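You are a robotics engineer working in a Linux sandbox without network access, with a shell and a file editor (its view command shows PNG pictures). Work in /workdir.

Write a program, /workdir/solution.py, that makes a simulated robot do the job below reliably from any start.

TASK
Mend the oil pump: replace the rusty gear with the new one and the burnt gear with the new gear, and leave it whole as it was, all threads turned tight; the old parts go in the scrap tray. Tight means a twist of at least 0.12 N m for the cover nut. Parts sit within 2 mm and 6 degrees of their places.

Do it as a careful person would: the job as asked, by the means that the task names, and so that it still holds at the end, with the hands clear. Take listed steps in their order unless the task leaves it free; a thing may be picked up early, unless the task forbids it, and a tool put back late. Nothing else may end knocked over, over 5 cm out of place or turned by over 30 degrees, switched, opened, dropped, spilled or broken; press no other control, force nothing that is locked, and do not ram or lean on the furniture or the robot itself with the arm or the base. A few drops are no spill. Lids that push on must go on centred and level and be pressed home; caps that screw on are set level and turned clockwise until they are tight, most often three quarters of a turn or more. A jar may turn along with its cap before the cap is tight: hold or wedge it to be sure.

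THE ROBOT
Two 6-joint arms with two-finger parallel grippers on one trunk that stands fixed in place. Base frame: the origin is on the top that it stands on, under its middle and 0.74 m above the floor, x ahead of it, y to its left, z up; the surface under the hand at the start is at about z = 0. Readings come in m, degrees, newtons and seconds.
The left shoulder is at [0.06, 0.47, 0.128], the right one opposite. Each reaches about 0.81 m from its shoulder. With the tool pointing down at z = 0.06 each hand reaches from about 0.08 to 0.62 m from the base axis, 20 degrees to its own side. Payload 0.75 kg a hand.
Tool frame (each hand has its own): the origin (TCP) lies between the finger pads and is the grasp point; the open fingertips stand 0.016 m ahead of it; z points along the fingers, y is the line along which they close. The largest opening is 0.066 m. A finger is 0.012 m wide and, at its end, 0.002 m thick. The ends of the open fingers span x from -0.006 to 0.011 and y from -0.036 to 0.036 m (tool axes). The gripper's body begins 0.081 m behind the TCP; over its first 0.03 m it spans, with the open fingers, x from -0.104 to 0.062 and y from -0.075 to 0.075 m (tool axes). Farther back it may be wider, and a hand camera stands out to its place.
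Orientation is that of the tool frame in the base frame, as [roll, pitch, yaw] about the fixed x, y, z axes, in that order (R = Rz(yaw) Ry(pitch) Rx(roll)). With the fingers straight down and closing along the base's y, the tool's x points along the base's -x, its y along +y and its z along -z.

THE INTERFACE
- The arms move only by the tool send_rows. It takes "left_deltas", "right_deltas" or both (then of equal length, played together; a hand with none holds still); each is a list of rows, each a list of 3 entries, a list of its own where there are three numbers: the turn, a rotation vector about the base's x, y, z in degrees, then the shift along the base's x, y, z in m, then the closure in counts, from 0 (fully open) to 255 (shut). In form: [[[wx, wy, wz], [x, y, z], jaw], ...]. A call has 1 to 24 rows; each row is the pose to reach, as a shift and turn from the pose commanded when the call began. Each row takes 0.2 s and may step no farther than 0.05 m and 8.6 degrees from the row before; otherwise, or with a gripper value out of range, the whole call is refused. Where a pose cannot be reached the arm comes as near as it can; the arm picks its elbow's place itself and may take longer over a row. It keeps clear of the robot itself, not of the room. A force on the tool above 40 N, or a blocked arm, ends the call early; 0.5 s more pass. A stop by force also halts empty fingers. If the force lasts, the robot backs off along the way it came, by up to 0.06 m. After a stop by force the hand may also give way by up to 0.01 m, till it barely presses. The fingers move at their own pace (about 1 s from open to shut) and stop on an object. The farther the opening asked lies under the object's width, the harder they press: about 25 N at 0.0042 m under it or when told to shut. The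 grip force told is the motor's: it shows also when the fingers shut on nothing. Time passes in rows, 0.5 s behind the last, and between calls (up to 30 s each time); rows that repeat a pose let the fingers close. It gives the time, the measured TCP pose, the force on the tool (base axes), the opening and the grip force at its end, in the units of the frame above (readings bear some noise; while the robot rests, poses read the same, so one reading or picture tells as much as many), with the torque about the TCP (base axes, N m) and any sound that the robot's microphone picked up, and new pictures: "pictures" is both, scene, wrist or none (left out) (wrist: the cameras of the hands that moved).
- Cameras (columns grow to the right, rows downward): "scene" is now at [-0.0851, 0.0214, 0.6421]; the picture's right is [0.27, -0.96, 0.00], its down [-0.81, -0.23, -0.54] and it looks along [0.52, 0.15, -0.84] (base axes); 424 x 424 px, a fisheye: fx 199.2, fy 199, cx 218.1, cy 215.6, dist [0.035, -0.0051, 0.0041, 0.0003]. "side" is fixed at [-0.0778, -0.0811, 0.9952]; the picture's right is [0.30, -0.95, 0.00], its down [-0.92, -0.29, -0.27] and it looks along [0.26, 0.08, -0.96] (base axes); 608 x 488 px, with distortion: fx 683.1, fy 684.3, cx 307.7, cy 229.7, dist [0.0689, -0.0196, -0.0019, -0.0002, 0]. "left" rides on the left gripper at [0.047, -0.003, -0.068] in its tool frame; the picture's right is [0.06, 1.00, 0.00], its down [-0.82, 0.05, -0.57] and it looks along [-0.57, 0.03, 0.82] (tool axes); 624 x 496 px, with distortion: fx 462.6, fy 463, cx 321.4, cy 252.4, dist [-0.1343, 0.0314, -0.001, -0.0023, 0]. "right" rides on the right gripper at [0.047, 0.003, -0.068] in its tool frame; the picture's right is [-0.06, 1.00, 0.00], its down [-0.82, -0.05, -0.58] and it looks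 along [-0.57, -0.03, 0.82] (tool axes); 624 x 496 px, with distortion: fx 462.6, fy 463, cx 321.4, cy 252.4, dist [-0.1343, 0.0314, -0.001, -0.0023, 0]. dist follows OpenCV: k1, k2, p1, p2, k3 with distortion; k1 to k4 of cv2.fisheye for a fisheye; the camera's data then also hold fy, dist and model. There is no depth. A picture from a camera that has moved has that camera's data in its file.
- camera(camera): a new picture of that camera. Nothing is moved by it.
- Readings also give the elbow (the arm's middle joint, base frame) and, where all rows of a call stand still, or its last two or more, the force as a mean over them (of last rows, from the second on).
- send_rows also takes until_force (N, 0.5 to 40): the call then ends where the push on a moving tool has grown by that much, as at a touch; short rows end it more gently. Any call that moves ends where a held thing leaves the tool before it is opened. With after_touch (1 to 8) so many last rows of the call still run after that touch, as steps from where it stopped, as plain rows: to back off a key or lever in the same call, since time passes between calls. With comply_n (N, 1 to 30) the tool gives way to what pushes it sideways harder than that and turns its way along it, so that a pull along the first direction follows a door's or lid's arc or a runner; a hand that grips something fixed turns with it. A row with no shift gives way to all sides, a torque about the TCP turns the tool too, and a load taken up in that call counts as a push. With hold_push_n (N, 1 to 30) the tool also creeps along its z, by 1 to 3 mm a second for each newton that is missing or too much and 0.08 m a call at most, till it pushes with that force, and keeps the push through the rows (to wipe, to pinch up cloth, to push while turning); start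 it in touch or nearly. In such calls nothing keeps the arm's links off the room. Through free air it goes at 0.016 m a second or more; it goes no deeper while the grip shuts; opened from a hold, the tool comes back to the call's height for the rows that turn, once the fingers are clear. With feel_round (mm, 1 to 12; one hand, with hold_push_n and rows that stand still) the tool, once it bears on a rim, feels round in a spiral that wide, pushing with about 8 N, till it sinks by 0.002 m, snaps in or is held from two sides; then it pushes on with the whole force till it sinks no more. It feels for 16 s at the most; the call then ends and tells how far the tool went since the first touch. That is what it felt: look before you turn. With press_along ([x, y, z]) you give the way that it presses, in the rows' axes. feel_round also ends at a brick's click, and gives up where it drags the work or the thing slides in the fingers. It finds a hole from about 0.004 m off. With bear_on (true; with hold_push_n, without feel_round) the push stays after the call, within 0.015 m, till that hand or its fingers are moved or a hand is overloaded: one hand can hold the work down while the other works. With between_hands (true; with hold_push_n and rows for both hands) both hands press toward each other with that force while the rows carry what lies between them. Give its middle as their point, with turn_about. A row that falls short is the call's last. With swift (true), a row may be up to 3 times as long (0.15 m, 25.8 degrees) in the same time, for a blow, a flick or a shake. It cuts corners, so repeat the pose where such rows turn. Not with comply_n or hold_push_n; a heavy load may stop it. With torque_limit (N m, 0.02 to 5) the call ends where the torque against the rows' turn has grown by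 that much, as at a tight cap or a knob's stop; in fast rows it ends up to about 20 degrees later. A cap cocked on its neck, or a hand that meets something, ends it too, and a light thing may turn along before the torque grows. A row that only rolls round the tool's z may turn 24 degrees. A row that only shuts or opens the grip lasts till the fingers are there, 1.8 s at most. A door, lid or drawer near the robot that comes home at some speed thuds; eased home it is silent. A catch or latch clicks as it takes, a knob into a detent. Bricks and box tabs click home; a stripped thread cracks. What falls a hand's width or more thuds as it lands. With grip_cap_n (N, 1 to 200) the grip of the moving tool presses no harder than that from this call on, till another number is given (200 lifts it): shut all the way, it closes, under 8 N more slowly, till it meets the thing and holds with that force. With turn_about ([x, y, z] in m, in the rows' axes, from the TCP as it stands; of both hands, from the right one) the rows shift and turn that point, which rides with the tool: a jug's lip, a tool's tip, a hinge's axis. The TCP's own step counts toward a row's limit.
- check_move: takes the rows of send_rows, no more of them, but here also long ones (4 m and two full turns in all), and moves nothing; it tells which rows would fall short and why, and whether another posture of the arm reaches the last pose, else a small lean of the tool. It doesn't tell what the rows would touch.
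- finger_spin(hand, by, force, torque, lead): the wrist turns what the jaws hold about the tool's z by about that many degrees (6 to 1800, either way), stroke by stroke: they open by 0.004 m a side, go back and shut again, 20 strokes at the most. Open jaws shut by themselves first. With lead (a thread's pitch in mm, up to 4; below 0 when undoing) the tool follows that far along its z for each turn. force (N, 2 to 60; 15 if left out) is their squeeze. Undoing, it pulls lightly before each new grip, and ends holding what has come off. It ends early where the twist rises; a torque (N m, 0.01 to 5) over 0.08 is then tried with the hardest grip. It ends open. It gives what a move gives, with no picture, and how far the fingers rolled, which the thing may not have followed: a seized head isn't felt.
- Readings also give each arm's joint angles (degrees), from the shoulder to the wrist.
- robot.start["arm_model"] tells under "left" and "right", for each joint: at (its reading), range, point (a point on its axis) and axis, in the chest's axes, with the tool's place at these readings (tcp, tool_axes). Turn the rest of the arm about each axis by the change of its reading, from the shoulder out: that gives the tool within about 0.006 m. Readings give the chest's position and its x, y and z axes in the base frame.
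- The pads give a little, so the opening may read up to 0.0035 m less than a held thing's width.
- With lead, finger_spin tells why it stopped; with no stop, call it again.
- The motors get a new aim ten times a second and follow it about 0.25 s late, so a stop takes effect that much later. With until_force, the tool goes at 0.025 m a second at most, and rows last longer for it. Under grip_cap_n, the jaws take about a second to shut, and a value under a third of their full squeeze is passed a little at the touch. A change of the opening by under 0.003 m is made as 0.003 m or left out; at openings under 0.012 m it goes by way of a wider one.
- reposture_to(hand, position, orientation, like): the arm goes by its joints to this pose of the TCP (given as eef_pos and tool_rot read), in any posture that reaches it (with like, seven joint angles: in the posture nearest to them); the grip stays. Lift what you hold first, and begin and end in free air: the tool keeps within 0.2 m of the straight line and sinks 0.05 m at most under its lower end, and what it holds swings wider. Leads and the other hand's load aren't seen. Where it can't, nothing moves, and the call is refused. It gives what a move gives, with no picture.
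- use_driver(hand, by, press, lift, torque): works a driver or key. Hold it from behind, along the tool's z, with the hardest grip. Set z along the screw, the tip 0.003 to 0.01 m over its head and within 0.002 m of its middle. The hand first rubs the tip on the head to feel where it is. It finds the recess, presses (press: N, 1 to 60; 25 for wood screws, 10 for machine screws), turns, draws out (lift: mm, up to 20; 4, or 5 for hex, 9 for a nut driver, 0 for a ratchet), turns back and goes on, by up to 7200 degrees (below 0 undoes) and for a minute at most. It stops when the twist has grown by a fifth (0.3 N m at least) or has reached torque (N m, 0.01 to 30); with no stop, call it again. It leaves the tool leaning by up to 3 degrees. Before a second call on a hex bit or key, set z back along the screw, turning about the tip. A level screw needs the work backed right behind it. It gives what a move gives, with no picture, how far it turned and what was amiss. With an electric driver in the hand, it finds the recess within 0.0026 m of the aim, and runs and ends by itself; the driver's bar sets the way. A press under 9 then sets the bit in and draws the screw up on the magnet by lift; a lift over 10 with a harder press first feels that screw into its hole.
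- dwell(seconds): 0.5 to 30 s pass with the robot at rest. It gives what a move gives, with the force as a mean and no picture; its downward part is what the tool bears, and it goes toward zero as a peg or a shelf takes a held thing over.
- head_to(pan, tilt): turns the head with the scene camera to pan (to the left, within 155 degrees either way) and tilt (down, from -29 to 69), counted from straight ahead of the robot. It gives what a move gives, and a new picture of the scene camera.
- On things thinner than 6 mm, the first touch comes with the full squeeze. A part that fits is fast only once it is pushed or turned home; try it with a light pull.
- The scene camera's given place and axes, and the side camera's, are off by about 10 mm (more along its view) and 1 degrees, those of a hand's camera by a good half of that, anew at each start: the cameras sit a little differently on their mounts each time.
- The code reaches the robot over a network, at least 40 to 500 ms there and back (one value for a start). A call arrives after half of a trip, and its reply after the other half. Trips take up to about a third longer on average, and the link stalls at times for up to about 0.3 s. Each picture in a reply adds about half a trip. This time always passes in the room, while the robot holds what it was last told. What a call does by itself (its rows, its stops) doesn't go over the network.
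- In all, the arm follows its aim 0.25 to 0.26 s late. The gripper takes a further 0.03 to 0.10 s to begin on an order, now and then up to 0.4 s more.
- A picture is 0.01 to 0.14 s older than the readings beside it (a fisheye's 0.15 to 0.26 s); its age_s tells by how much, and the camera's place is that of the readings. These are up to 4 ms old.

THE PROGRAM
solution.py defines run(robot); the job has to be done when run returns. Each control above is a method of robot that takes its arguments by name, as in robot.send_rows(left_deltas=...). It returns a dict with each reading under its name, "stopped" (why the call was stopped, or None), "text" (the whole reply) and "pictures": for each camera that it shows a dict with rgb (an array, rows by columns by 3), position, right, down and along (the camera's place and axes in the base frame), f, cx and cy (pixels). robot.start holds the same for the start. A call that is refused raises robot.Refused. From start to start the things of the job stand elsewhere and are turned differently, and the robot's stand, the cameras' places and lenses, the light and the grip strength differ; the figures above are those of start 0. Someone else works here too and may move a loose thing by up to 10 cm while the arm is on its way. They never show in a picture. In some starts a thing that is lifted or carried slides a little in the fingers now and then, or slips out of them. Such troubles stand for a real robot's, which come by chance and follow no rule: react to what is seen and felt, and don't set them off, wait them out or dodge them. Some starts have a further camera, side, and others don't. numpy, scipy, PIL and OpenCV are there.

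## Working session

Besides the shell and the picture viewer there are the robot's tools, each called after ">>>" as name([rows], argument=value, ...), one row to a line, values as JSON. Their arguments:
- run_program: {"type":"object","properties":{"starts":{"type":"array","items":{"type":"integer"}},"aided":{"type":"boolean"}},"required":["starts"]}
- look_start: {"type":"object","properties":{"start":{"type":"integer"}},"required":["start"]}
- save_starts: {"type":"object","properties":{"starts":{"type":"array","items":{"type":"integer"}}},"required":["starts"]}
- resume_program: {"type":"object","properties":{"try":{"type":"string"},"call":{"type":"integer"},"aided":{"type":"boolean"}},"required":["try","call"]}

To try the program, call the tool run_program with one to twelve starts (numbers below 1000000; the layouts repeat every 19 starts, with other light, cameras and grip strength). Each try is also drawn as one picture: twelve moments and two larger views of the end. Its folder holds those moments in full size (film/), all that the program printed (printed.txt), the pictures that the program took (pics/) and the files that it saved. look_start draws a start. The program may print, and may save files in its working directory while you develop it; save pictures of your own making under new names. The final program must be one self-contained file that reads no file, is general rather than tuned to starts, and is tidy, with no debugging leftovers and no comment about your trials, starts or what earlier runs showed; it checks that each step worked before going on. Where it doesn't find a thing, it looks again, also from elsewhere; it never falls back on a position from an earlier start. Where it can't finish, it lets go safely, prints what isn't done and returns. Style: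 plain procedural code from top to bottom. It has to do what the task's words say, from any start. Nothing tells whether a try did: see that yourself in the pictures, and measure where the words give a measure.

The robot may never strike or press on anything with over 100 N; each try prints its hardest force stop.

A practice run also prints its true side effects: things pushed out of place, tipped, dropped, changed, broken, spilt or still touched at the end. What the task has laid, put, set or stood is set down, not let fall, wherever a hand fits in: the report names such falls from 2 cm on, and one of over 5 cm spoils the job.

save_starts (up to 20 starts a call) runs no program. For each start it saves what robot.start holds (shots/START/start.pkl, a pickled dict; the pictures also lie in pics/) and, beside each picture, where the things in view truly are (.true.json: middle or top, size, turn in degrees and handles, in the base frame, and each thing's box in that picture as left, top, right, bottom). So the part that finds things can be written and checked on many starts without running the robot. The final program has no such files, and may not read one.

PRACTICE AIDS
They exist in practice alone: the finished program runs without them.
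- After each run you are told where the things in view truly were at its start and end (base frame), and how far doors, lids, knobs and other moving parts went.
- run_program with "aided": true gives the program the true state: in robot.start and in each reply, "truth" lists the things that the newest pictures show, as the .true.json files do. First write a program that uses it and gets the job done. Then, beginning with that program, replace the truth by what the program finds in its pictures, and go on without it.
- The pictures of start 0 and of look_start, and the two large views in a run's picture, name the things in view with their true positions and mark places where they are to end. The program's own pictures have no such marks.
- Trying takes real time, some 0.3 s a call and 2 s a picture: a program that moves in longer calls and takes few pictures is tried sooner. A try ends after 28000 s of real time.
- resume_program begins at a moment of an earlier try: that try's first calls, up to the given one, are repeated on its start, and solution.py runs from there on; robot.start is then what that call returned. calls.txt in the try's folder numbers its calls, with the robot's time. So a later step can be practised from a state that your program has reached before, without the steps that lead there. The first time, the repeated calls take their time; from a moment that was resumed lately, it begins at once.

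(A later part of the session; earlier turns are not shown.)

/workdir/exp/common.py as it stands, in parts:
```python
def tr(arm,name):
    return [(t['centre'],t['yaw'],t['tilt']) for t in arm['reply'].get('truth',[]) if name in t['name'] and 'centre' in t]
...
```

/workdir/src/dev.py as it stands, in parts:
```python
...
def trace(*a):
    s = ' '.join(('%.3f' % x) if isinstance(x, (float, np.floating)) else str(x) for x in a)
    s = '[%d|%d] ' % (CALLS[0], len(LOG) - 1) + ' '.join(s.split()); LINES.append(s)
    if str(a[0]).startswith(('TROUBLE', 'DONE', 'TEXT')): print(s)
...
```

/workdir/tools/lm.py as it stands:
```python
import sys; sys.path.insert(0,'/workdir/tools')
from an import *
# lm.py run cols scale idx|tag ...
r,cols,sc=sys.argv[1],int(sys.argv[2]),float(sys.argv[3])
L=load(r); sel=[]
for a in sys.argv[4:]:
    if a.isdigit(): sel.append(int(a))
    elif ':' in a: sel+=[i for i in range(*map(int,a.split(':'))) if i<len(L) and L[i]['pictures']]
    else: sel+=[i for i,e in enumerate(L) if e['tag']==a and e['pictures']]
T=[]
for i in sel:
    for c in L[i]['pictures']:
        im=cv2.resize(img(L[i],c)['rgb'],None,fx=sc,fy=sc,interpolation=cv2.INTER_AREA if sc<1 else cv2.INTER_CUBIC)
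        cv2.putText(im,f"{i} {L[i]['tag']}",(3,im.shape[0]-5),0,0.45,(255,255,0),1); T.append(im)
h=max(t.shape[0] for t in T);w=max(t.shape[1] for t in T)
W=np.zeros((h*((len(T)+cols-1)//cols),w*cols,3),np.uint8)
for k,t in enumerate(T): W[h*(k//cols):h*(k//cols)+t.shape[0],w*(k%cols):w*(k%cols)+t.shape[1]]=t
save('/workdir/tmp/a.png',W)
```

```bash
cd /workdir && cat > tools/tr.sh <<'E'
#!/bin/bash
# tr.sh run from to [grep -v pattern]
awk -F'[][|]' -v a=${2:-0} -v b=${3:-99999} '$2>=a && $2<=b' /workdir/runs/$1/trace.txt | grep -v "${4:-lower\|CHECKP\|resettle\|TEXT}" | sed 's/|[0-9]*\]/]/; s/np.float[0-9]*//g' | cut -c1-190
E
chmod +x tools/tr.sh; tools/tr.sh 020_start0 0 670; grep -c resettle runs/020*/trace.txt
```

```text
[5] leaflet 0.160 0.873
[25] sights 10 [(0.95, 181)]
[45] calibrated [ 0. -0.11 0.57 0.78 -0.04 0.01] -0.001 [ 49.33 0.28 -70.81] [ 0.28 -0.02] 0.702 1.066
[45] leaflet fit 0.441 113 [0.54 8.1 0.01 0. 0. 4.29]
[45] tray [240.47 199.14] [98.76 69.76] 20
[45] bench: rack [ 339. -234.] [79.5 31.5] lumps [[ 427.71 -228. 0. ] [ 145. -27.75 0. ] [ 581.14 -453. 0. ]]
[45] === STEP 0 take_off_nut t 68.500
[45] strokes nut 1 0 120 0.336
[62] stroke tip [245.8 27.36 66.15] yaw 120.3 tilt 0.6 gap 13.1 25.300 F [2.8, 8.5, 4.0] Mz -0.030 None
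[108] pull 0.095
[111] pull 0.093
[114] pull 3.888
[115] pull 5.684
[115] free after 18 [ 0.16 0.57 21.72]
[128] set down nut 1 [ 264. -147. 0.] tilt 0.000 lean -0.000 height -1.997
[130] === STEP 1 take_off_nut t 214.300
[130] strokes nut 2 0 120 0.326
[138] stroke tip [245.33 -65.44 61.32] yaw 120.2 tilt 1.0 gap 13.3 25.200 F [0.9, 5.2, 6.9] Mz -0.010 None
[182] pull 0.100
[185] pull 0.399
[188] pull 3.882
[189] pull 7.370
[189] free after 18 [ 1.34 0.37 22.37]
[202] set down nut 2 [165. -93. 0.] tilt 0.000 lean -0.000 height 0.431
[204] === STEP 2 take_off_nut t 341.100
[204] strokes nut 3 0 120 0.317
[226] stroke tip [317.64 -18.94 63.63] yaw 120.3 tilt 0.4 gap 13.1 24.500 F [3.3, 7.3, 3.8] Mz -0.020 None
[276] pull 0.197
[285] pull 0.095
[289] pull 0.097
[293] pull 1.300
[294] pull 6.584
[294] free after 19 [ 0.53 -0.05 21.02]
[304] set down nut 3 [ 213. -147. 0.] tilt 0.000 lean -0.000 height -0.588
[306] === STEP 3 take_off_cover t 496.600
[323] gripped cover tip [275.97 -18.85 59.75] yaw 90.7 tilt 0.2 gap 21.8 25.200 F [1.5, 1.9, 0.1] Mz 0.010 None
[345] set down cover [ 111. -183. 0.] tilt 0.000 lean 0.160 height -0.788
[347] === STEP 4 look_inside t 535.600
[350] inside [((-17.8), (2.2)), ((-0.2), (0.93))]
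[350] === STEP 5 scrap t 543.000
[364] gripped rusty gear tip [275.1 -0.17 53.77] yaw 123.1 tilt 0.5 gap 11.1 24.800 F [-1.6, -4.8, -0.1] Mz 0.020 None
[377] tray check 429 429 1 880
[389] in tray 1.360
[391] tray None [0. 0.] 0
[393] tray [249. 199.5] [108. 58.5] 1
[395] tray [243.61 199.17] [91.78 69.42] 2
[395] filled 0.000
[395] === STEP 6 fit_gear t 590.100
[400] standing 0.197 59
[400] lying [ 5. 126.5 19.12] 0.814 [(4324, 128), (4048, 39), (3982, 39)]
[407] lying [ 3. 126.5 18. ] 0.833 [(8959, 128), (8411, 39), (7984, 39)]
[407] AUDIT located new gear 1 at [ 428.89 -227.47 19.95] err [2.7 1.2 0.1] tilt 127/128
[411] hover new gear 1 0.712
[420] gripped new gear 1 tip [ 414.64 -229.03 28.92] yaw 2.7 tilt 10.0 gap 11.2 25.000 F [0.6, 1.1, -0.6] Mz -0.010 None
[435] set down new gear 1 [ 240. -213. 0.] tilt 90.000 lean 46.478 height -0.753
[442] standing 0.183 54
[442] lying [320. 84.75 16.88] 0.850 [(4278, 90), (3677, 90), (3503, 128)]
[447] lying [321. 87. 18.] 0.860 [(8508, 90), (7328, 90), (6776, 128)]
[447] AUDIT located new gear 1 at [ 245.02 -219.3 21.07] err [ 1.5 0.7 -0.1] tilt 87/87
[450] hover new gear 1 0.682
[460] gripped new gear 1 tip [ 258.81 -229.89 16.74] yaw -38.9 tilt 40.1 gap 11.1 24.800 F [-1.0, 0.2, -0.6] Mz -0.070 None
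[470] set down new gear 1 [ 240. -213. 0.] tilt 0.000 lean 46.851 height 0.464
[477] standing 1.000 294
[477] AUDIT located new gear 1 at [ 243. -215.15 26. ] err [1.4 0.5 0. ] tilt 0/0
[480] hover new gear 1 0.987 149 [-0.49 -0.01 -0.55 -0.01 -0. 0.01]
[492] gripped new gear 1 tip [ 244.16 -214.54 36.47] yaw 53.6 tilt 0.3 gap 11.1 25.700 F [-1.1, -1.6, -0.9] Mz 0.010 None
[494] hold new gear 1 0.974 75 [ 0.59 -0.19 0.17 0.22 0.41 0.2 ]
[494] AUDIT held new gear 1 at [ 242. -218.09 52.86] err [1.5 0.5 1.1] tilt 1/0
[498] hold new gear 1 0.333 26 [ 0.01 0.17 0.25 -0.4 0.31 0.42]
[498] AUDIT held new gear 1 at [276.07 1.73 85.53] err [ 0.7 0.1 -0.5] tilt 0/0
[529] inserted new gear 1 0.656
[531] === STEP 7 scrap t 769.500
[542] gripped burnt gear tip [276.72 -36.76 52.89] yaw 60.5 tilt 0.5 gap 11.1 24.700 F [-0.9, -1.6, 0.1] Mz 0.010 None
[556] tray check 883 693 0 1280
[564] in tray 0.948
[566] tray None [0. 0.] 0
[568] tray [242.9 198.73] [92.13 69.36] 1
[568] filled 3978.000
[568] === STEP 8 fit_gear t 808.600
[573] standing 1.000 293
[573] AUDIT located new gear 2 at [147.49 -30.82 26. ] err [-0.3 -1. 0. ] tilt 0/0
[576] hover new gear 2 0.987 148 [-0.15 0.12 1.2 0.02 -0. 0.08]
[588] gripped new gear 2 tip [149.68 -29.63 38.02] yaw 71.7 tilt 0.4 gap 11.1 24.600 F [1.1, 0.1, 0.2] Mz 0.000 None
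[590] hold new gear 2 0.962 76 [ 0.86 -0.38 -0.17 0.62 0.22 -1.63]
[590] AUDIT held new gear 2 at [148.67 -36.82 51.56] err [ 0.6 -0.9 -1.6] tilt 1/1
[593] hold new gear 2 0.244 19 [ 0.53 -0.58 -0.42 0.32 0.25 0.93]
[593] AUDIT held new gear 2 at [277.84 -33.98 86.79] err [0.4 0.8 0.2] tilt 1/1
[607] inserted new gear 2 9.507
[611] hold new gear 2 0.287 23 [-1.51 1.05 -0.41 -1.14 -2.19 -2.94]
[611] AUDIT held new gear 2 at [275.44 -39.65 82.9 ] err [0.8 1.4 0.1] tilt 1/3
[613] hold new gear 2 0.259 21 [-1.49 1.34 -0.78 -1.75 -2.49 -3.9 ]
[613] AUDIT held new gear 2 at [277.28 -37.58 83.64] err [1. 1.4 0.4] tilt 0/3
[627] inserted new gear 2 18.367
[629] hold new gear 2 0.259 21 [-2.29 -0.78 -0.46 0.9 -3.25 -1.6 ]
[629] AUDIT held new gear 2 at [274.95 -39.77 80.15] err [1.3 0.6 0.9] tilt 0/5
[631] hold new gear 2 0.354 29 [-3.13 -0.46 -0.38 0.77 -4.25 -2.12]
[631] AUDIT held new gear 2 at [276.43 -36.38 86.1 ] err [ 1.8 1.2 -0.1] tilt 1/5
[648] inserted new gear 2 19.177
[650] hold new gear 2 0.346 28 [-2.67 0.27 -0.51 -0.11 -3.72 -3.06]
[650] AUDIT held new gear 2 at [274.51 -42.32 78. ] err [ 1.8 1.1 -0. ] tilt 1/4
[652] hold new gear 2 0.293 24 [-2.26 -0.44 -0.77 0.49 -3.43 -2.39]
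[652] AUDIT held new gear 2 at [276.75 -37.66 84.63] err [1.5 1.5 0.4] tilt 0/5
[664] inserted new gear 2 17.590
[665] TROUBLE None
[668] hold new gear 2 0.378 31 [-4.61 -0.6 -0.29 1.24 -5.91 -1.4 ]
[668] AUDIT held new gear 2 at [274.1 -42.5 117.9] err [1.2 1.3 0.1] tilt 2/6
[670] hold new gear 2 0.395 32 [-3.41 -0.72 0.13 0.68 -4.82 0.58]
[670] AUDIT held new gear 2 at [277.18 -33.58 87.88] err [2. 1.4 0.1] tilt 1/8
runs/020_start0/trace.txt:20
runs/020_start12/trace.txt:44
runs/020_start6/trace.txt:42
runs/020_start8/trace.txt:24
```

```bash
cd /workdir && tools/tr.sh 020_start0 510 530 CHECKP; tools/tr.sh 020_start0 594 628 CHECKP; python3 tools/lm.py 020_start0 3 0.8 494 498 590 593 611 613
```

```text
[521] lower 16.251 [ -0.15 -0.95 -18.53] [0.8, 2.6, 0.6]
[522] lower 13.251 [ 0.66 -1.19 -17.03] [0.8, 0.2, 1.5]
[523] lower 10.251 [ 0.91 -1.38 -14.24] [-0.3, 1.4, 0.8]
[524] lower 7.251 [ 0.57 -0.92 -10.94] [0.3, 1.6, 1.3]
[525] lower 4.251 [ 0.58 -1.07 -8.65] [-0.1, -0.3, 0.9]
[526] lower 1.251 [ 0.76 -1.12 -5.05] [-0.3, -0.5, 1.9]
[527] lower -1.749 [ 0.59 -1.28 -1.56] [-0.8, 0.5, 1.6]
[528] lower -4.749 [ 0.57 -1.39 -0.66] [-0.1, -0.6, 7.7]
[529] inserted new gear 1 0.656
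[604] lower 11.897 [ 0.43 -0.83 -13.3 ] [1.9, 4.2, -0.4]
[605] lower 8.897 [ 0.03 -0.75 -10.8 ] [-0.4, 1.1, 2.5]
[606] lower 5.897 [ -0.31 -1.28 -10.5 ] [1.5, 0.6, 7.3]
[607] inserted new gear 2 9.507
[611] hold new gear 2 0.287 23 [-1.51 1.05 -0.41 -1.14 -2.19 -2.94]
[611] AUDIT held new gear 2 at [275.44 -39.65 82.9 ] err [0.8 1.4 0.1] tilt 1/3
[613] hold new gear 2 0.259 21 [-1.49 1.34 -0.78 -1.75 -2.49 -3.9 ]
[613] AUDIT held new gear 2 at [277.28 -37.58 83.64] err [1. 1.4 0.4] tilt 0/3
[625] lower 16.065 [ -0.11 -1.16 -18.97] [0.2, 2.3, 4.2]
[626] lower 13.065 [ 0.39 -1.36 -18.37] [-0.2, 1.9, 10.9]
[627] inserted new gear 2 18.367
```

View /workdir/tmp/a.png

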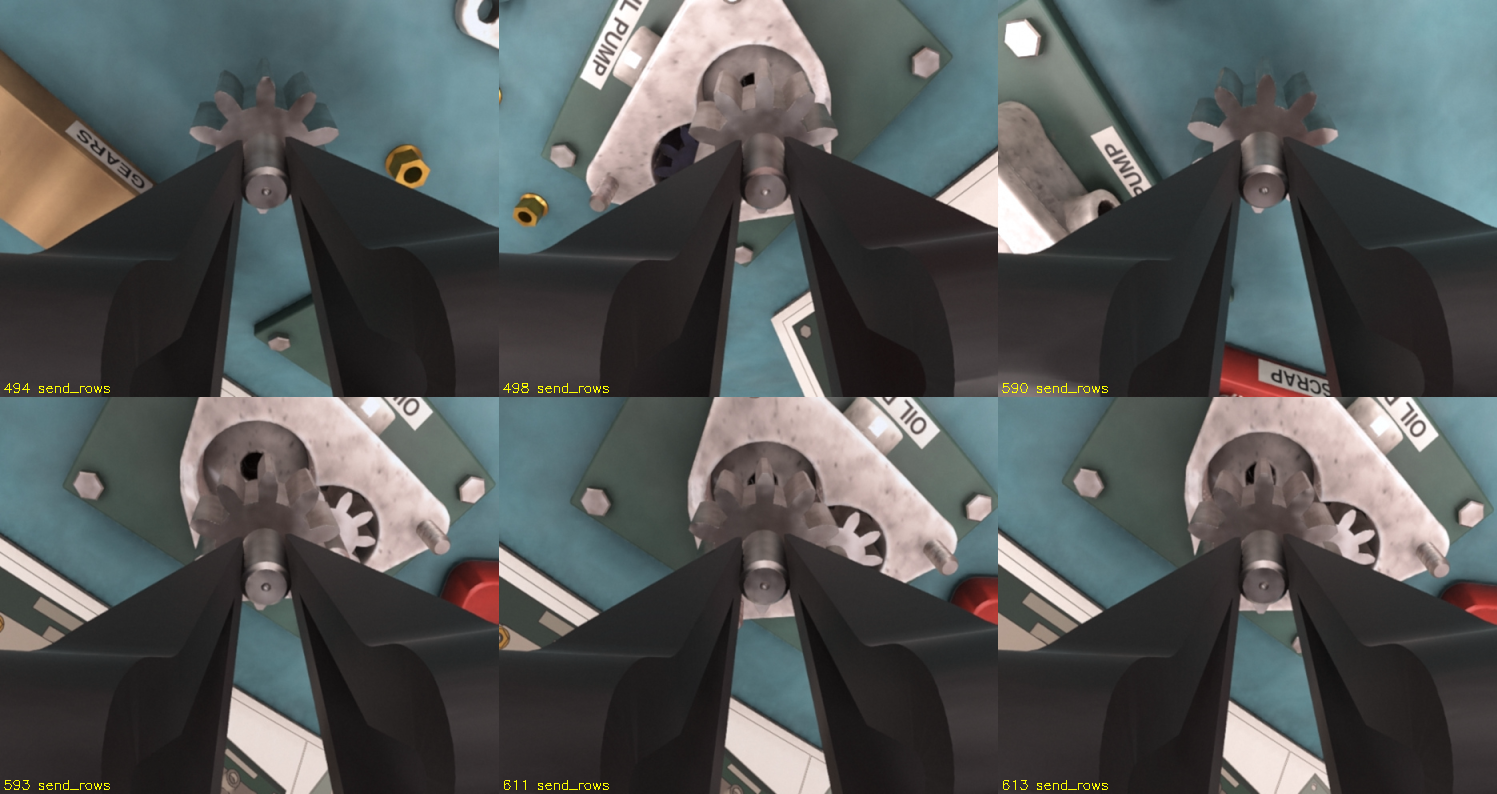

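```bash
cd /workdir && tools/tr.sh 020_start8 350 600; python3 tools/lm.py 020_start8 4 0.6 488:560
```

```text
[368] set down cover [ 51. -225. 0.] tilt 0.000 lean -0.004 height -2.089
[370] === STEP 4 look_inside t 662.300
[373] inside [((-17.5), (1.99)), ((-1.7), (0.96))]
[373] === STEP 5 scrap t 670.700
[384] gripped rusty gear tip [183.31 -47.61 52.71] yaw 123.1 tilt 0.5 gap 11.1 32.600 F [-0.6, 2.6, 0.0] Mz 0.020 None
[397] tray check 503 503 1 923
[406] in tray 5.868
[408] tray None [0. 0.] 0
[410] tray [202.61 160.05] [94.33 63.69] 1
[410] filled 1359.000
[410] === STEP 6 fit_gear t 720.100
[415] standing 0.997 294
[415] AUDIT located new gear 1 at [ 165.93 -296.14 26. ] err [0.7 0.1 0. ] tilt 0/0
[418] hover new gear 1 0.980 148 [-0.13 0.06 0.45 -0. -0.01 0.04]
[428] gripped new gear 1 tip [ 166.78 -293.5 37.18] yaw 66.4 tilt 0.1 gap 10.9 33.300 F [1.9, 3.4, 0.0] Mz 0.020 None
[430] hold new gear 1 0.966 85 [ 0.46 0.1 0.13 -0.09 0.18 0.09]
[430] AUDIT held new gear 1 at [ 163.43 -298.62 57.09] err [ 1.2 0.6 -0.1] tilt 0/0
[433] hold new gear 1 0.517 45 [ 0.01 0.13 -0.03 -0.2 -0.06 -0.16]
[433] AUDIT held new gear 1 at [182.94 -45.78 82.23] err [ 0.3 -0. -0.2] tilt 0/0
[452] inserted new gear 1 0.234
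[454] === STEP 7 scrap t 783.700
[468] gripped burnt gear tip [186.33 -83.87 53.79] yaw 59.0 tilt 0.2 gap 10.9 33.000 F [-0.7, -1.6, 0.7] Mz 0.000 None
[482] tray check 840 742 0 1256
[491] in tray -0.694
[493] tray None [0. 0.] 0
[495] tray [202.32 159.75] [94.43 63.6 ] 1
[495] filled 2673.000
[495] === STEP 8 fit_gear t 836.200
[500] standing 0.997 319
[500] AUDIT located new gear 2 at [ 84.47 -340.47 26. ] err [ 0.6 -0.3 0. ] tilt 0/0
[504] hover new gear 2 0.980 146 [ 0.12 0.05 0.28 -0.01 -0.01 -0. ]
[520] TROUBLE None
[527] standing 0.957 292
[527] AUDIT located new gear 2 at [ 84.14 -340.44 26. ] err [ 0.9 -0.3 0. ] tilt 0/0
[530] hover new gear 2 0.992 125 [ 0.62 0.06 0.46 0.01 -0.02 -0.01]
[546] TROUBLE None
[555] TROUBLE stopped in row 8 (right hand): the force on the tool passed its limit at 62 N (the readings are from after the stop); the commanded pose is now the measured one
[558] TROUBLE stopped in row 2 (right hand): the force on the tool passed its limit at 48 N (the readings are from after the stop); the commanded pose is now the measured one
[561] TROUBLE stopped in row 2 (right hand): the force on the tool passed its limit at 64 N (the readings are from after the stop); the commanded pose is now the measured one
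```

View /workdir/tmp/a.png

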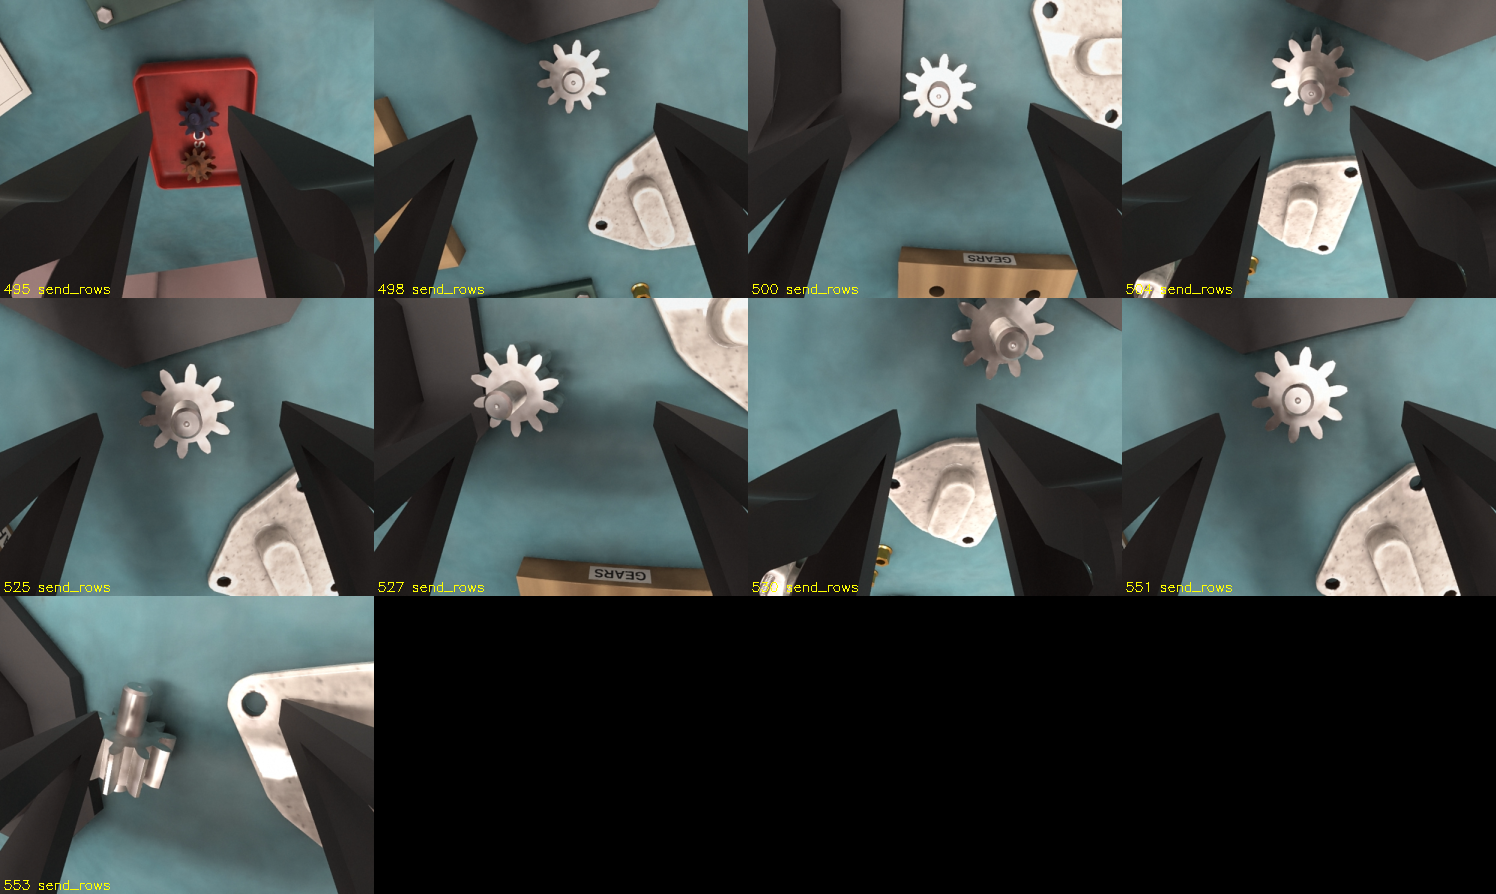

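```bash
cd /workdir && wc -l src/* && cat src/10_base.py src/20_arm.py
```

```text
   90 src/10_base.py
  272 src/20_arm.py
  217 src/30_vision.py
   95 src/40_shapes.py
  130 src/45_room.py
  109 src/50_calib.py
  117 src/52_map.py
  129 src/55_survey.py
  121 src/57_parts.py
  251 src/60_handle.py
  311 src/65_job.py
   63 src/dev.py
 1905 total
"""Mends the oil pump with the right arm, guided by its hand camera."""
import itertools

import cv2
import numpy as np
from scipy.optimize import least_squares
from scipy.sparse.csgraph import dijkstra
from scipy.spatial import ConvexHull
from scipy.spatial.transform import Rotation

MM = 0.001
DEG = np.pi / 180
X, Y, Z = np.eye(3)
DOWN = np.diag([-1.0, 1.0, -1.0])


class Stuck(Exception):
    """A step that could not be done."""


# ---------------------------------------------------------------- poses

def unit(v):
    return v / np.maximum(np.linalg.norm(v, axis=-1, keepdims=True), 1e-12)


def turn(vector):
    return cv2.Rodrigues(np.asarray(vector, float))[0]


def turn_of(matrix):
    return Rotation.from_matrix(matrix).as_rotvec()


def pose(position=(0, 0, 0), axes=np.eye(3)):
    result = np.eye(4)
    result[:3, :3], result[:3, 3] = axes, position
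    return result


def flat_pose(x, y, z=0.0, yaw=0.0):
    return pose((x, y, z), turn(yaw * Z))


def inverse(frame):
    return pose(-frame[:3, :3].T @ frame[:3, 3], frame[:3, :3].T)


def apply(frame, points):
    return np.asarray(points) @ frame[:3, :3].T + frame[:3, 3]


def nudged(frame, change):
    """The frame shifted by change[:3] and turned about its own origin by change[3:]."""
    return pose(frame[:3, 3] + change[:3], turn(change[3:]) @ frame[:3, :3])


def shifted(frame, shift):
    return pose(frame[:3, 3] + shift, frame[:3, :3])


def difference(frame, origin):
    return np.r_[frame[:3, 3] - origin[:3, 3], turn_of(frame[:3, :3] @ origin[:3, :3].T)]


def yaw_of(frame):
    return np.arctan2(frame[1, 0], frame[0, 0])


def tilt_of(frame):
    return np.arccos(np.clip(frame[2, 2], -1, 1))


def wrap(angle, period=2 * np.pi):
    return (angle + period / 2) % period - period / 2


def hand_pose(position, yaw, lean=0.0):
    """Fingers down; the camera looks toward yaw, and lean swings the fingers that way."""
    return pose(position, turn(yaw * Z) @ turn(-lean * Y) @ DOWN)


def hand_yaw(tool):
    return np.arctan2(-tool[0, 1], tool[1, 1])


def heading(yaw):
    return np.array([np.cos(yaw), np.sin(yaw), 0.0])


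# ---------------------------------------------------------------- the arm

JOINTS = [0, 1, 3, 4, 5, 6]
BAND = np.array([0.18, 0.85, 0.45, 0.40, 0.45, 0.28]) * DEG     # how far a joint may trail its aim
DRAG = np.array([0.12, 0.65, 0.30, 0.25, 0.30, 0.18]) * DEG     # how far it trails after a long move
DRAG_AT_ONCE = np.array([0.08, 0.60, 0.10, 0.0, 0.0, 0.05]) * DEG   # and after a very short one
LEAST = np.array([0.04, 0.08, 0.10, 0.15, 0.15, 0.20]) * DEG    # the least correction worth trying
SAG = np.array([0.0, -1.0, -0.45, 0.0, 0.0, 0.0]) * DEG         # command minus reading, at rest
FULL_GAP = 66 * MM
TIP, WRIST = 16 * MM, 204 * MM                                  # ahead of and behind the TCP


def make_arm(robot, hand):
    start = robot.start
    model, chest = start["arm_model"][hand], np.array(start["chest position"])
    arm = dict(robot=robot, hand=hand, asked=FULL_GAP, rest=SAG, offsets=np.zeros(6), rise=0.0, load=NO_LOAD,
               room=robot_solids(), mat=np.ones(3), pump_sights=[], finger_sights=[],
               zero=np.radians(model["at"])[JOINTS], limits=np.radians(model["range"])[JOINTS],
               points=np.array(model["point"])[JOINTS] + chest, axes=unit(np.array(model["axis"])[JOINTS]),
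               tool=pose(model["tcp"] + chest, Rotation.from_matrix(np.transpose(model["tool_axes"])).as_matrix()))
    take_reading(arm, start)
    arm["aim"] = arm["q"] + SAG
    arm["mount"] = arm["told_mount"] = inverse(read_pose(arm)) @ camera_pose(start["pictures"][hand])
    return arm


def camera_pose(picture):
    axes = np.transpose([picture["right"], picture["down"], picture["along"]])
    return pose(picture["position"], Rotation.from_matrix(axes).as_matrix())


def read_pose(arm):
    reply, hand = arm["reply"], arm["hand"]
    return pose(reply[hand + "_eef_pos"], Rotation.from_euler("xyz", reply[hand + "_tool_rot"], True).as_matrix())


def take_reading(arm, reply):
    arm["reply"] = reply
    arm["q"] = solve(arm, read_pose(arm), np.radians(reply[arm["hand"] + "_joint angles"])[JOINTS])
    arm["gap"] = reply[arm["hand"] + "_finger_gap"]


def chain(arm, q):
    """The tool's pose at these joint angles, and its Jacobian."""
    frame, axes, points = np.eye(4), [], []
    for axis, point, angle in zip(arm["axes"], arm["points"], q - arm["zero"]):
        axes.append(frame[:3, :3] @ axis)
        points.append(apply(frame, point))
        step = turn(axis * angle)
        frame = frame @ pose(point - step @ point, step)
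    frame = frame @ arm["tool"]
    return frame, np.vstack([np.cross(axes, frame[:3, 3] - points).T, np.transpose(axes)])


def solve(arm, goal, q):
    for _ in range(60):
        frame, jacobian = chain(arm, q)
        miss = difference(goal, frame)
        if np.abs(miss).max() < 1e-6:
            break
        step = np.linalg.solve(jacobian.T @ jacobian + 1e-6 * np.eye(6), jacobian.T @ miss)
        q = q + step * min(1.0, 0.3 / max(np.abs(step).max(), 1e-9))
    return q


def tool_at(arm, q=None):
    """Where the tool truly is at these joint readings."""
    return shifted(chain(arm, (arm["q"] if q is None else q) + arm["offsets"])[0], arm["rise"] * Z)


def joints_near(arm, goal, q):
    return solve(arm, shifted(goal, -arm["rise"] * Z), q + arm["offsets"]) - arm["offsets"]


def within_limits(arm, q):
    return (q > arm["limits"][:, 0] + 4 * DEG).all() and (q < arm["limits"][:, 1] - 4 * DEG).all() and q[4] > 18 * DEG


def joints_for(arm, goal):
    """The right arm's joint readings, elbow up and wrist bent, at a pose of the tool; None if it is out of reach."""
    wrist = goal[:3, 3] - WRIST * goal[:3, 2]
    out = wrist - arm["points"][1]
    if not 0.16 < np.linalg.norm(out) < 0.598:
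        return None
    bearing = np.arctan2(out[1], out[0])
    q = joints_near(arm, hand_pose(wrist - WRIST * Z, bearing), np.r_[bearing, 20 * DEG, 90 * DEG, 0, 70 * DEG, 0])
    q = np.r_[(q + arm["offsets"])[:3], 0, 0, 0]
    straight, jacobian = chain(arm, q)
    axes = np.c_[jacobian[3:, 3:5], np.cross(jacobian[3:, 3], jacobian[3:, 4])]
    q[3:] = Rotation.from_matrix(axes.T @ goal[:3, :3] @ straight[:3, :3].T @ axes).as_euler("XYX")
    q = joints_near(arm, goal, q - arm["offsets"])
    reached = np.abs(difference(tool_at(arm, q), goal)).max() < 1e-4
    return q if reached and within_limits(arm, q) and abs(q[3]) < 110 * DEG else None


def send(arm, aims, gaps=None, **options):
    """Plays joint aims, each with its opening, as rows, with more rows between far ones; False if it was stopped."""
    steps = []
    for begin, end, gap in zip([arm["aim"], *aims], aims, gaps or [arm["asked"]] * len(aims)):
        change = difference(chain(arm, end)[0], chain(arm, begin)[0])
        limit = 22 * DEG if np.abs(end - begin)[:5].max() < 1e-9 else 7.5 * DEG
        count = int(max(np.linalg.norm(change[:3]) / 0.044, np.linalg.norm(change[3:]) / limit,
                        np.abs(end - begin).max() / 22 / DEG)) + 1
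        steps += [(begin + (end - begin) * (k + 1) / count, min(gap, FULL_GAP)) for k in range(count)]
    for first in range(0, len(steps), 24):
        origin, rows = chain(arm, arm["aim"])[0], []
        for aim, gap in steps[first:first + 24]:
            change = difference(chain(arm, aim)[0], origin)
            rows.append([np.degrees(change[3:]).tolist(), change[:3].tolist(), round(255 * (1 - gap / FULL_GAP))])
        take_reading(arm, arm["robot"].send_rows(**{arm["hand"] + "_deltas": rows}, **options))
        arm["aim"], arm["asked"] = aim, gap
        if arm["reply"]["stopped"]:
            arm["aim"] = idle(arm)
            return False
    return True


def move(arm, aims):
    """Plays aims in free air, and learns from the lag where the middle of each joint's dead band lies."""
    before = arm["q"]
    if not send(arm, aims):
        raise Stuck("the arm met something on its way")
    lag, travel = arm["aim"] - arm["q"], arm["q"] - before
    rest = np.where(np.abs(travel) > 1.5 * DEG, 0.4 * arm["rest"] + 0.6 * (lag - np.sign(travel) * DRAG), arm["rest"])
    arm["rest"] = np.clip(rest, lag - BAND, lag + BAND)


def idle(arm):
    """The aims in the middle of the joints' dead bands, at which the hand neither pushes nor creeps."""
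    return arm["q"] + arm["rest"]


def slack(arm):
    return arm["aim"] - idle(arm)


def relax(arm):
    send(arm, [idle(arm)])


def aim_for(arm, q):
    """The aim that takes the joints from where they are to q, across their dead bands."""
    miss = q - arm["q"]
    drag = np.sign(miss) * np.minimum(DRAG, DRAG_AT_ONCE + 0.25 * np.abs(miss))
    aim = q + arm["rest"] + drag
    aim = np.where((arm["aim"] - aim) * miss > 0, np.where(np.abs(slack(arm)) < 1.01 * BAND, arm["aim"] + miss, aim), aim)
    return np.where(np.abs(miss) > LEAST, aim, idle(arm))


def line(arm, begin, end):
    """Joint steps that take the TCP along a straight line."""
    start, goal = tool_at(arm, begin)[:3, 3], tool_at(arm, end)[:3, 3]
    count = int(max(np.linalg.norm(goal - start) / 0.03, np.abs(end - begin).max() / (6.5 * DEG))) + 1
    steps = []
    for share in np.arange(1, count + 1) / count:
        q = begin + share * (end - begin)
        on_line = joints_near(arm, pose(start + share * (goal - start), tool_at(arm, q)[:3, :3]), q)
        steps.append(on_line if np.abs(on_line - q).max() < 0.8 else q)
    return steps


def follow(arm, end):
    lag = aim_for(arm, end) - end
    move(arm, [q + lag for q in line(arm, arm["q"], end)])


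def glide(arm, goal):
    """Moves the tool on a straight line through free air, to a pose not far off."""
    end = joints_near(arm, goal, arm["q"])
    if np.abs(difference(tool_at(arm, end), goal)).max() > 1e-3:
        raise Stuck("a place is out of reach")
    follow(arm, end)


def miss_at(arm, goal, point):
    """How far a point of the tool's frame is from where it would be at the goal."""
    return apply(goal, point) - apply(tool_at(arm), point)


def settle(arm, goal, within=1.5 * MM, tries=6):
    """Brings the tool onto a pose close by in a few corrections of all joints."""
    q = joints_near(arm, goal, arm["q"])
    for _ in range(tries):
        if np.linalg.norm(miss_at(arm, goal, TIP * Z)) < within and np.abs(q - arm["q"]).max() < 0.3 * DEG + within / 0.3:
            break
        move(arm, [aim_for(arm, q)])


def go(arm, goal, within=1.5 * MM):
    glide(arm, goal)
    settle(arm, goal, within)


def pinpoint(arm, goal, point, within=0.45 * MM):
    """Trims the place of a point of the tool with the waist, the shoulder and the wrist.

    The wrist cannot make small steps, so it swings away and comes back from the same side each time."""
    trimmed, wrist = [0, 1, 4], None
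    for attempt in range(30):
        miss = miss_at(arm, goal, point)
        if np.hypot(*miss[:2]) < within * (1 + attempt / 30) and abs(miss[2]) < 1 * MM:
            break
        frame, jacobian = chain(arm, arm["q"] + arm["offsets"])
        levers = (jacobian[:3] + np.cross(jacobian[3:].T, frame[:3, :3] @ point).T)[:, trimmed]
        need = np.linalg.solve(levers, miss)
        worth = np.abs(need) * np.linalg.norm(levers, axis=0) > [0.55 * within, 0.8 * MM, 0.7 * within]
        aim = arm["aim"].copy()
        for joint, change in zip(trimmed[:2], need * worth):
            way = np.sign(change)
            aim[joint] += 0.8 * change + way * max(DRAG_AT_ONCE[joint] - way * slack(arm)[joint], 0)
        if worth[2]:
            wrist = arm["q"][4] + need[2] + arm["rest"][4] + DRAG[4] if wrist is None else wrist + 0.6 * need[2]
            aim[4] = wrist
        move(arm, [aim - 1.1 * DEG * np.eye(6)[4]] * (2 * int(worth[2])) + [aim])
    relax(arm)


def sink(arm, depth):
    """Lowers the tool with the shoulder alone, which leaves the other joints where they were trimmed."""
    angle = -depth / chain(arm, arm["q"] + arm["offsets"])[1][2, 1]
    change = np.eye(6)[1] * (angle + np.sign(angle) * DRAG[1] - slack(arm)[1])
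    send(arm, [arm["aim"] + 0.5 * change, arm["aim"] + change])


def dive(arm, goal, height, point):
    """Brings a point of the tool exactly onto its place at the goal: trimmed at this height, then lowered."""
    q = joints_near(arm, goal, arm["q"])
    q[1] += height / chain(arm, q + arm["offsets"])[1][2, 1]
    above = tool_at(arm, q)
    go(arm, shifted(above, 8 * MM * Z))
    settle(arm, above)
    pinpoint(arm, above, point)
    sink(arm, -miss_at(arm, goal, point)[2])


def lower(arm, goal, beyond=9 * MM):
    """Lowers the tool onto a pose in short steps until it bears on something; gives how far above the pose that was."""
    for height in np.arange(-miss_at(arm, goal, np.zeros(3))[2] - 3 * MM, -beyond, -3 * MM):
        free = send(arm, [aim_for(arm, joints_near(arm, shifted(goal, height * Z), arm["q"]))])
        trace("   lower", height * 1e3, miss_at(arm, goal, TIP * Z) * 1e3, arm["reply"]["right_ft_force"])
        if not free or -miss_at(arm, goal, np.zeros(3))[2] > height + 4.5 * MM:
            break
    relax(arm)
    return -miss_at(arm, goal, np.zeros(3))[2]


def lift(arm, guided, height):
    """Raises the tool straight up by a height, the guided part of it in short steps."""
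    start = tool_at(arm)
    for rise in np.arange(4 * MM, guided, 4 * MM):
        move(arm, [aim_for(arm, joints_near(arm, shifted(start, rise * Z), arm["q"]))])
        if rise - (tool_at(arm)[2, 3] - start[2, 3]) > 14 * MM:
            relax(arm)
            raise Stuck("something holds the part down")
    glide(arm, shifted(start, height * Z))


def rolled(aim, angle):
    """An aim with the hand turned about its own axis, counter-clockwise as seen from behind it."""
    return aim - np.eye(6)[5] * angle


def twist(arm):
    """The torque against a clockwise turn of the hand about its own axis."""
    return -read_pose(arm)[:3, 2] @ arm["reply"][arm["hand"] + "_moment"]


def set_gap(arm, gap):
    """Lets the arm relax, then opens or shuts the fingers."""
    send(arm, [idle(arm)] * 4, [arm["asked"]] * 2 + [gap] * 2)
```

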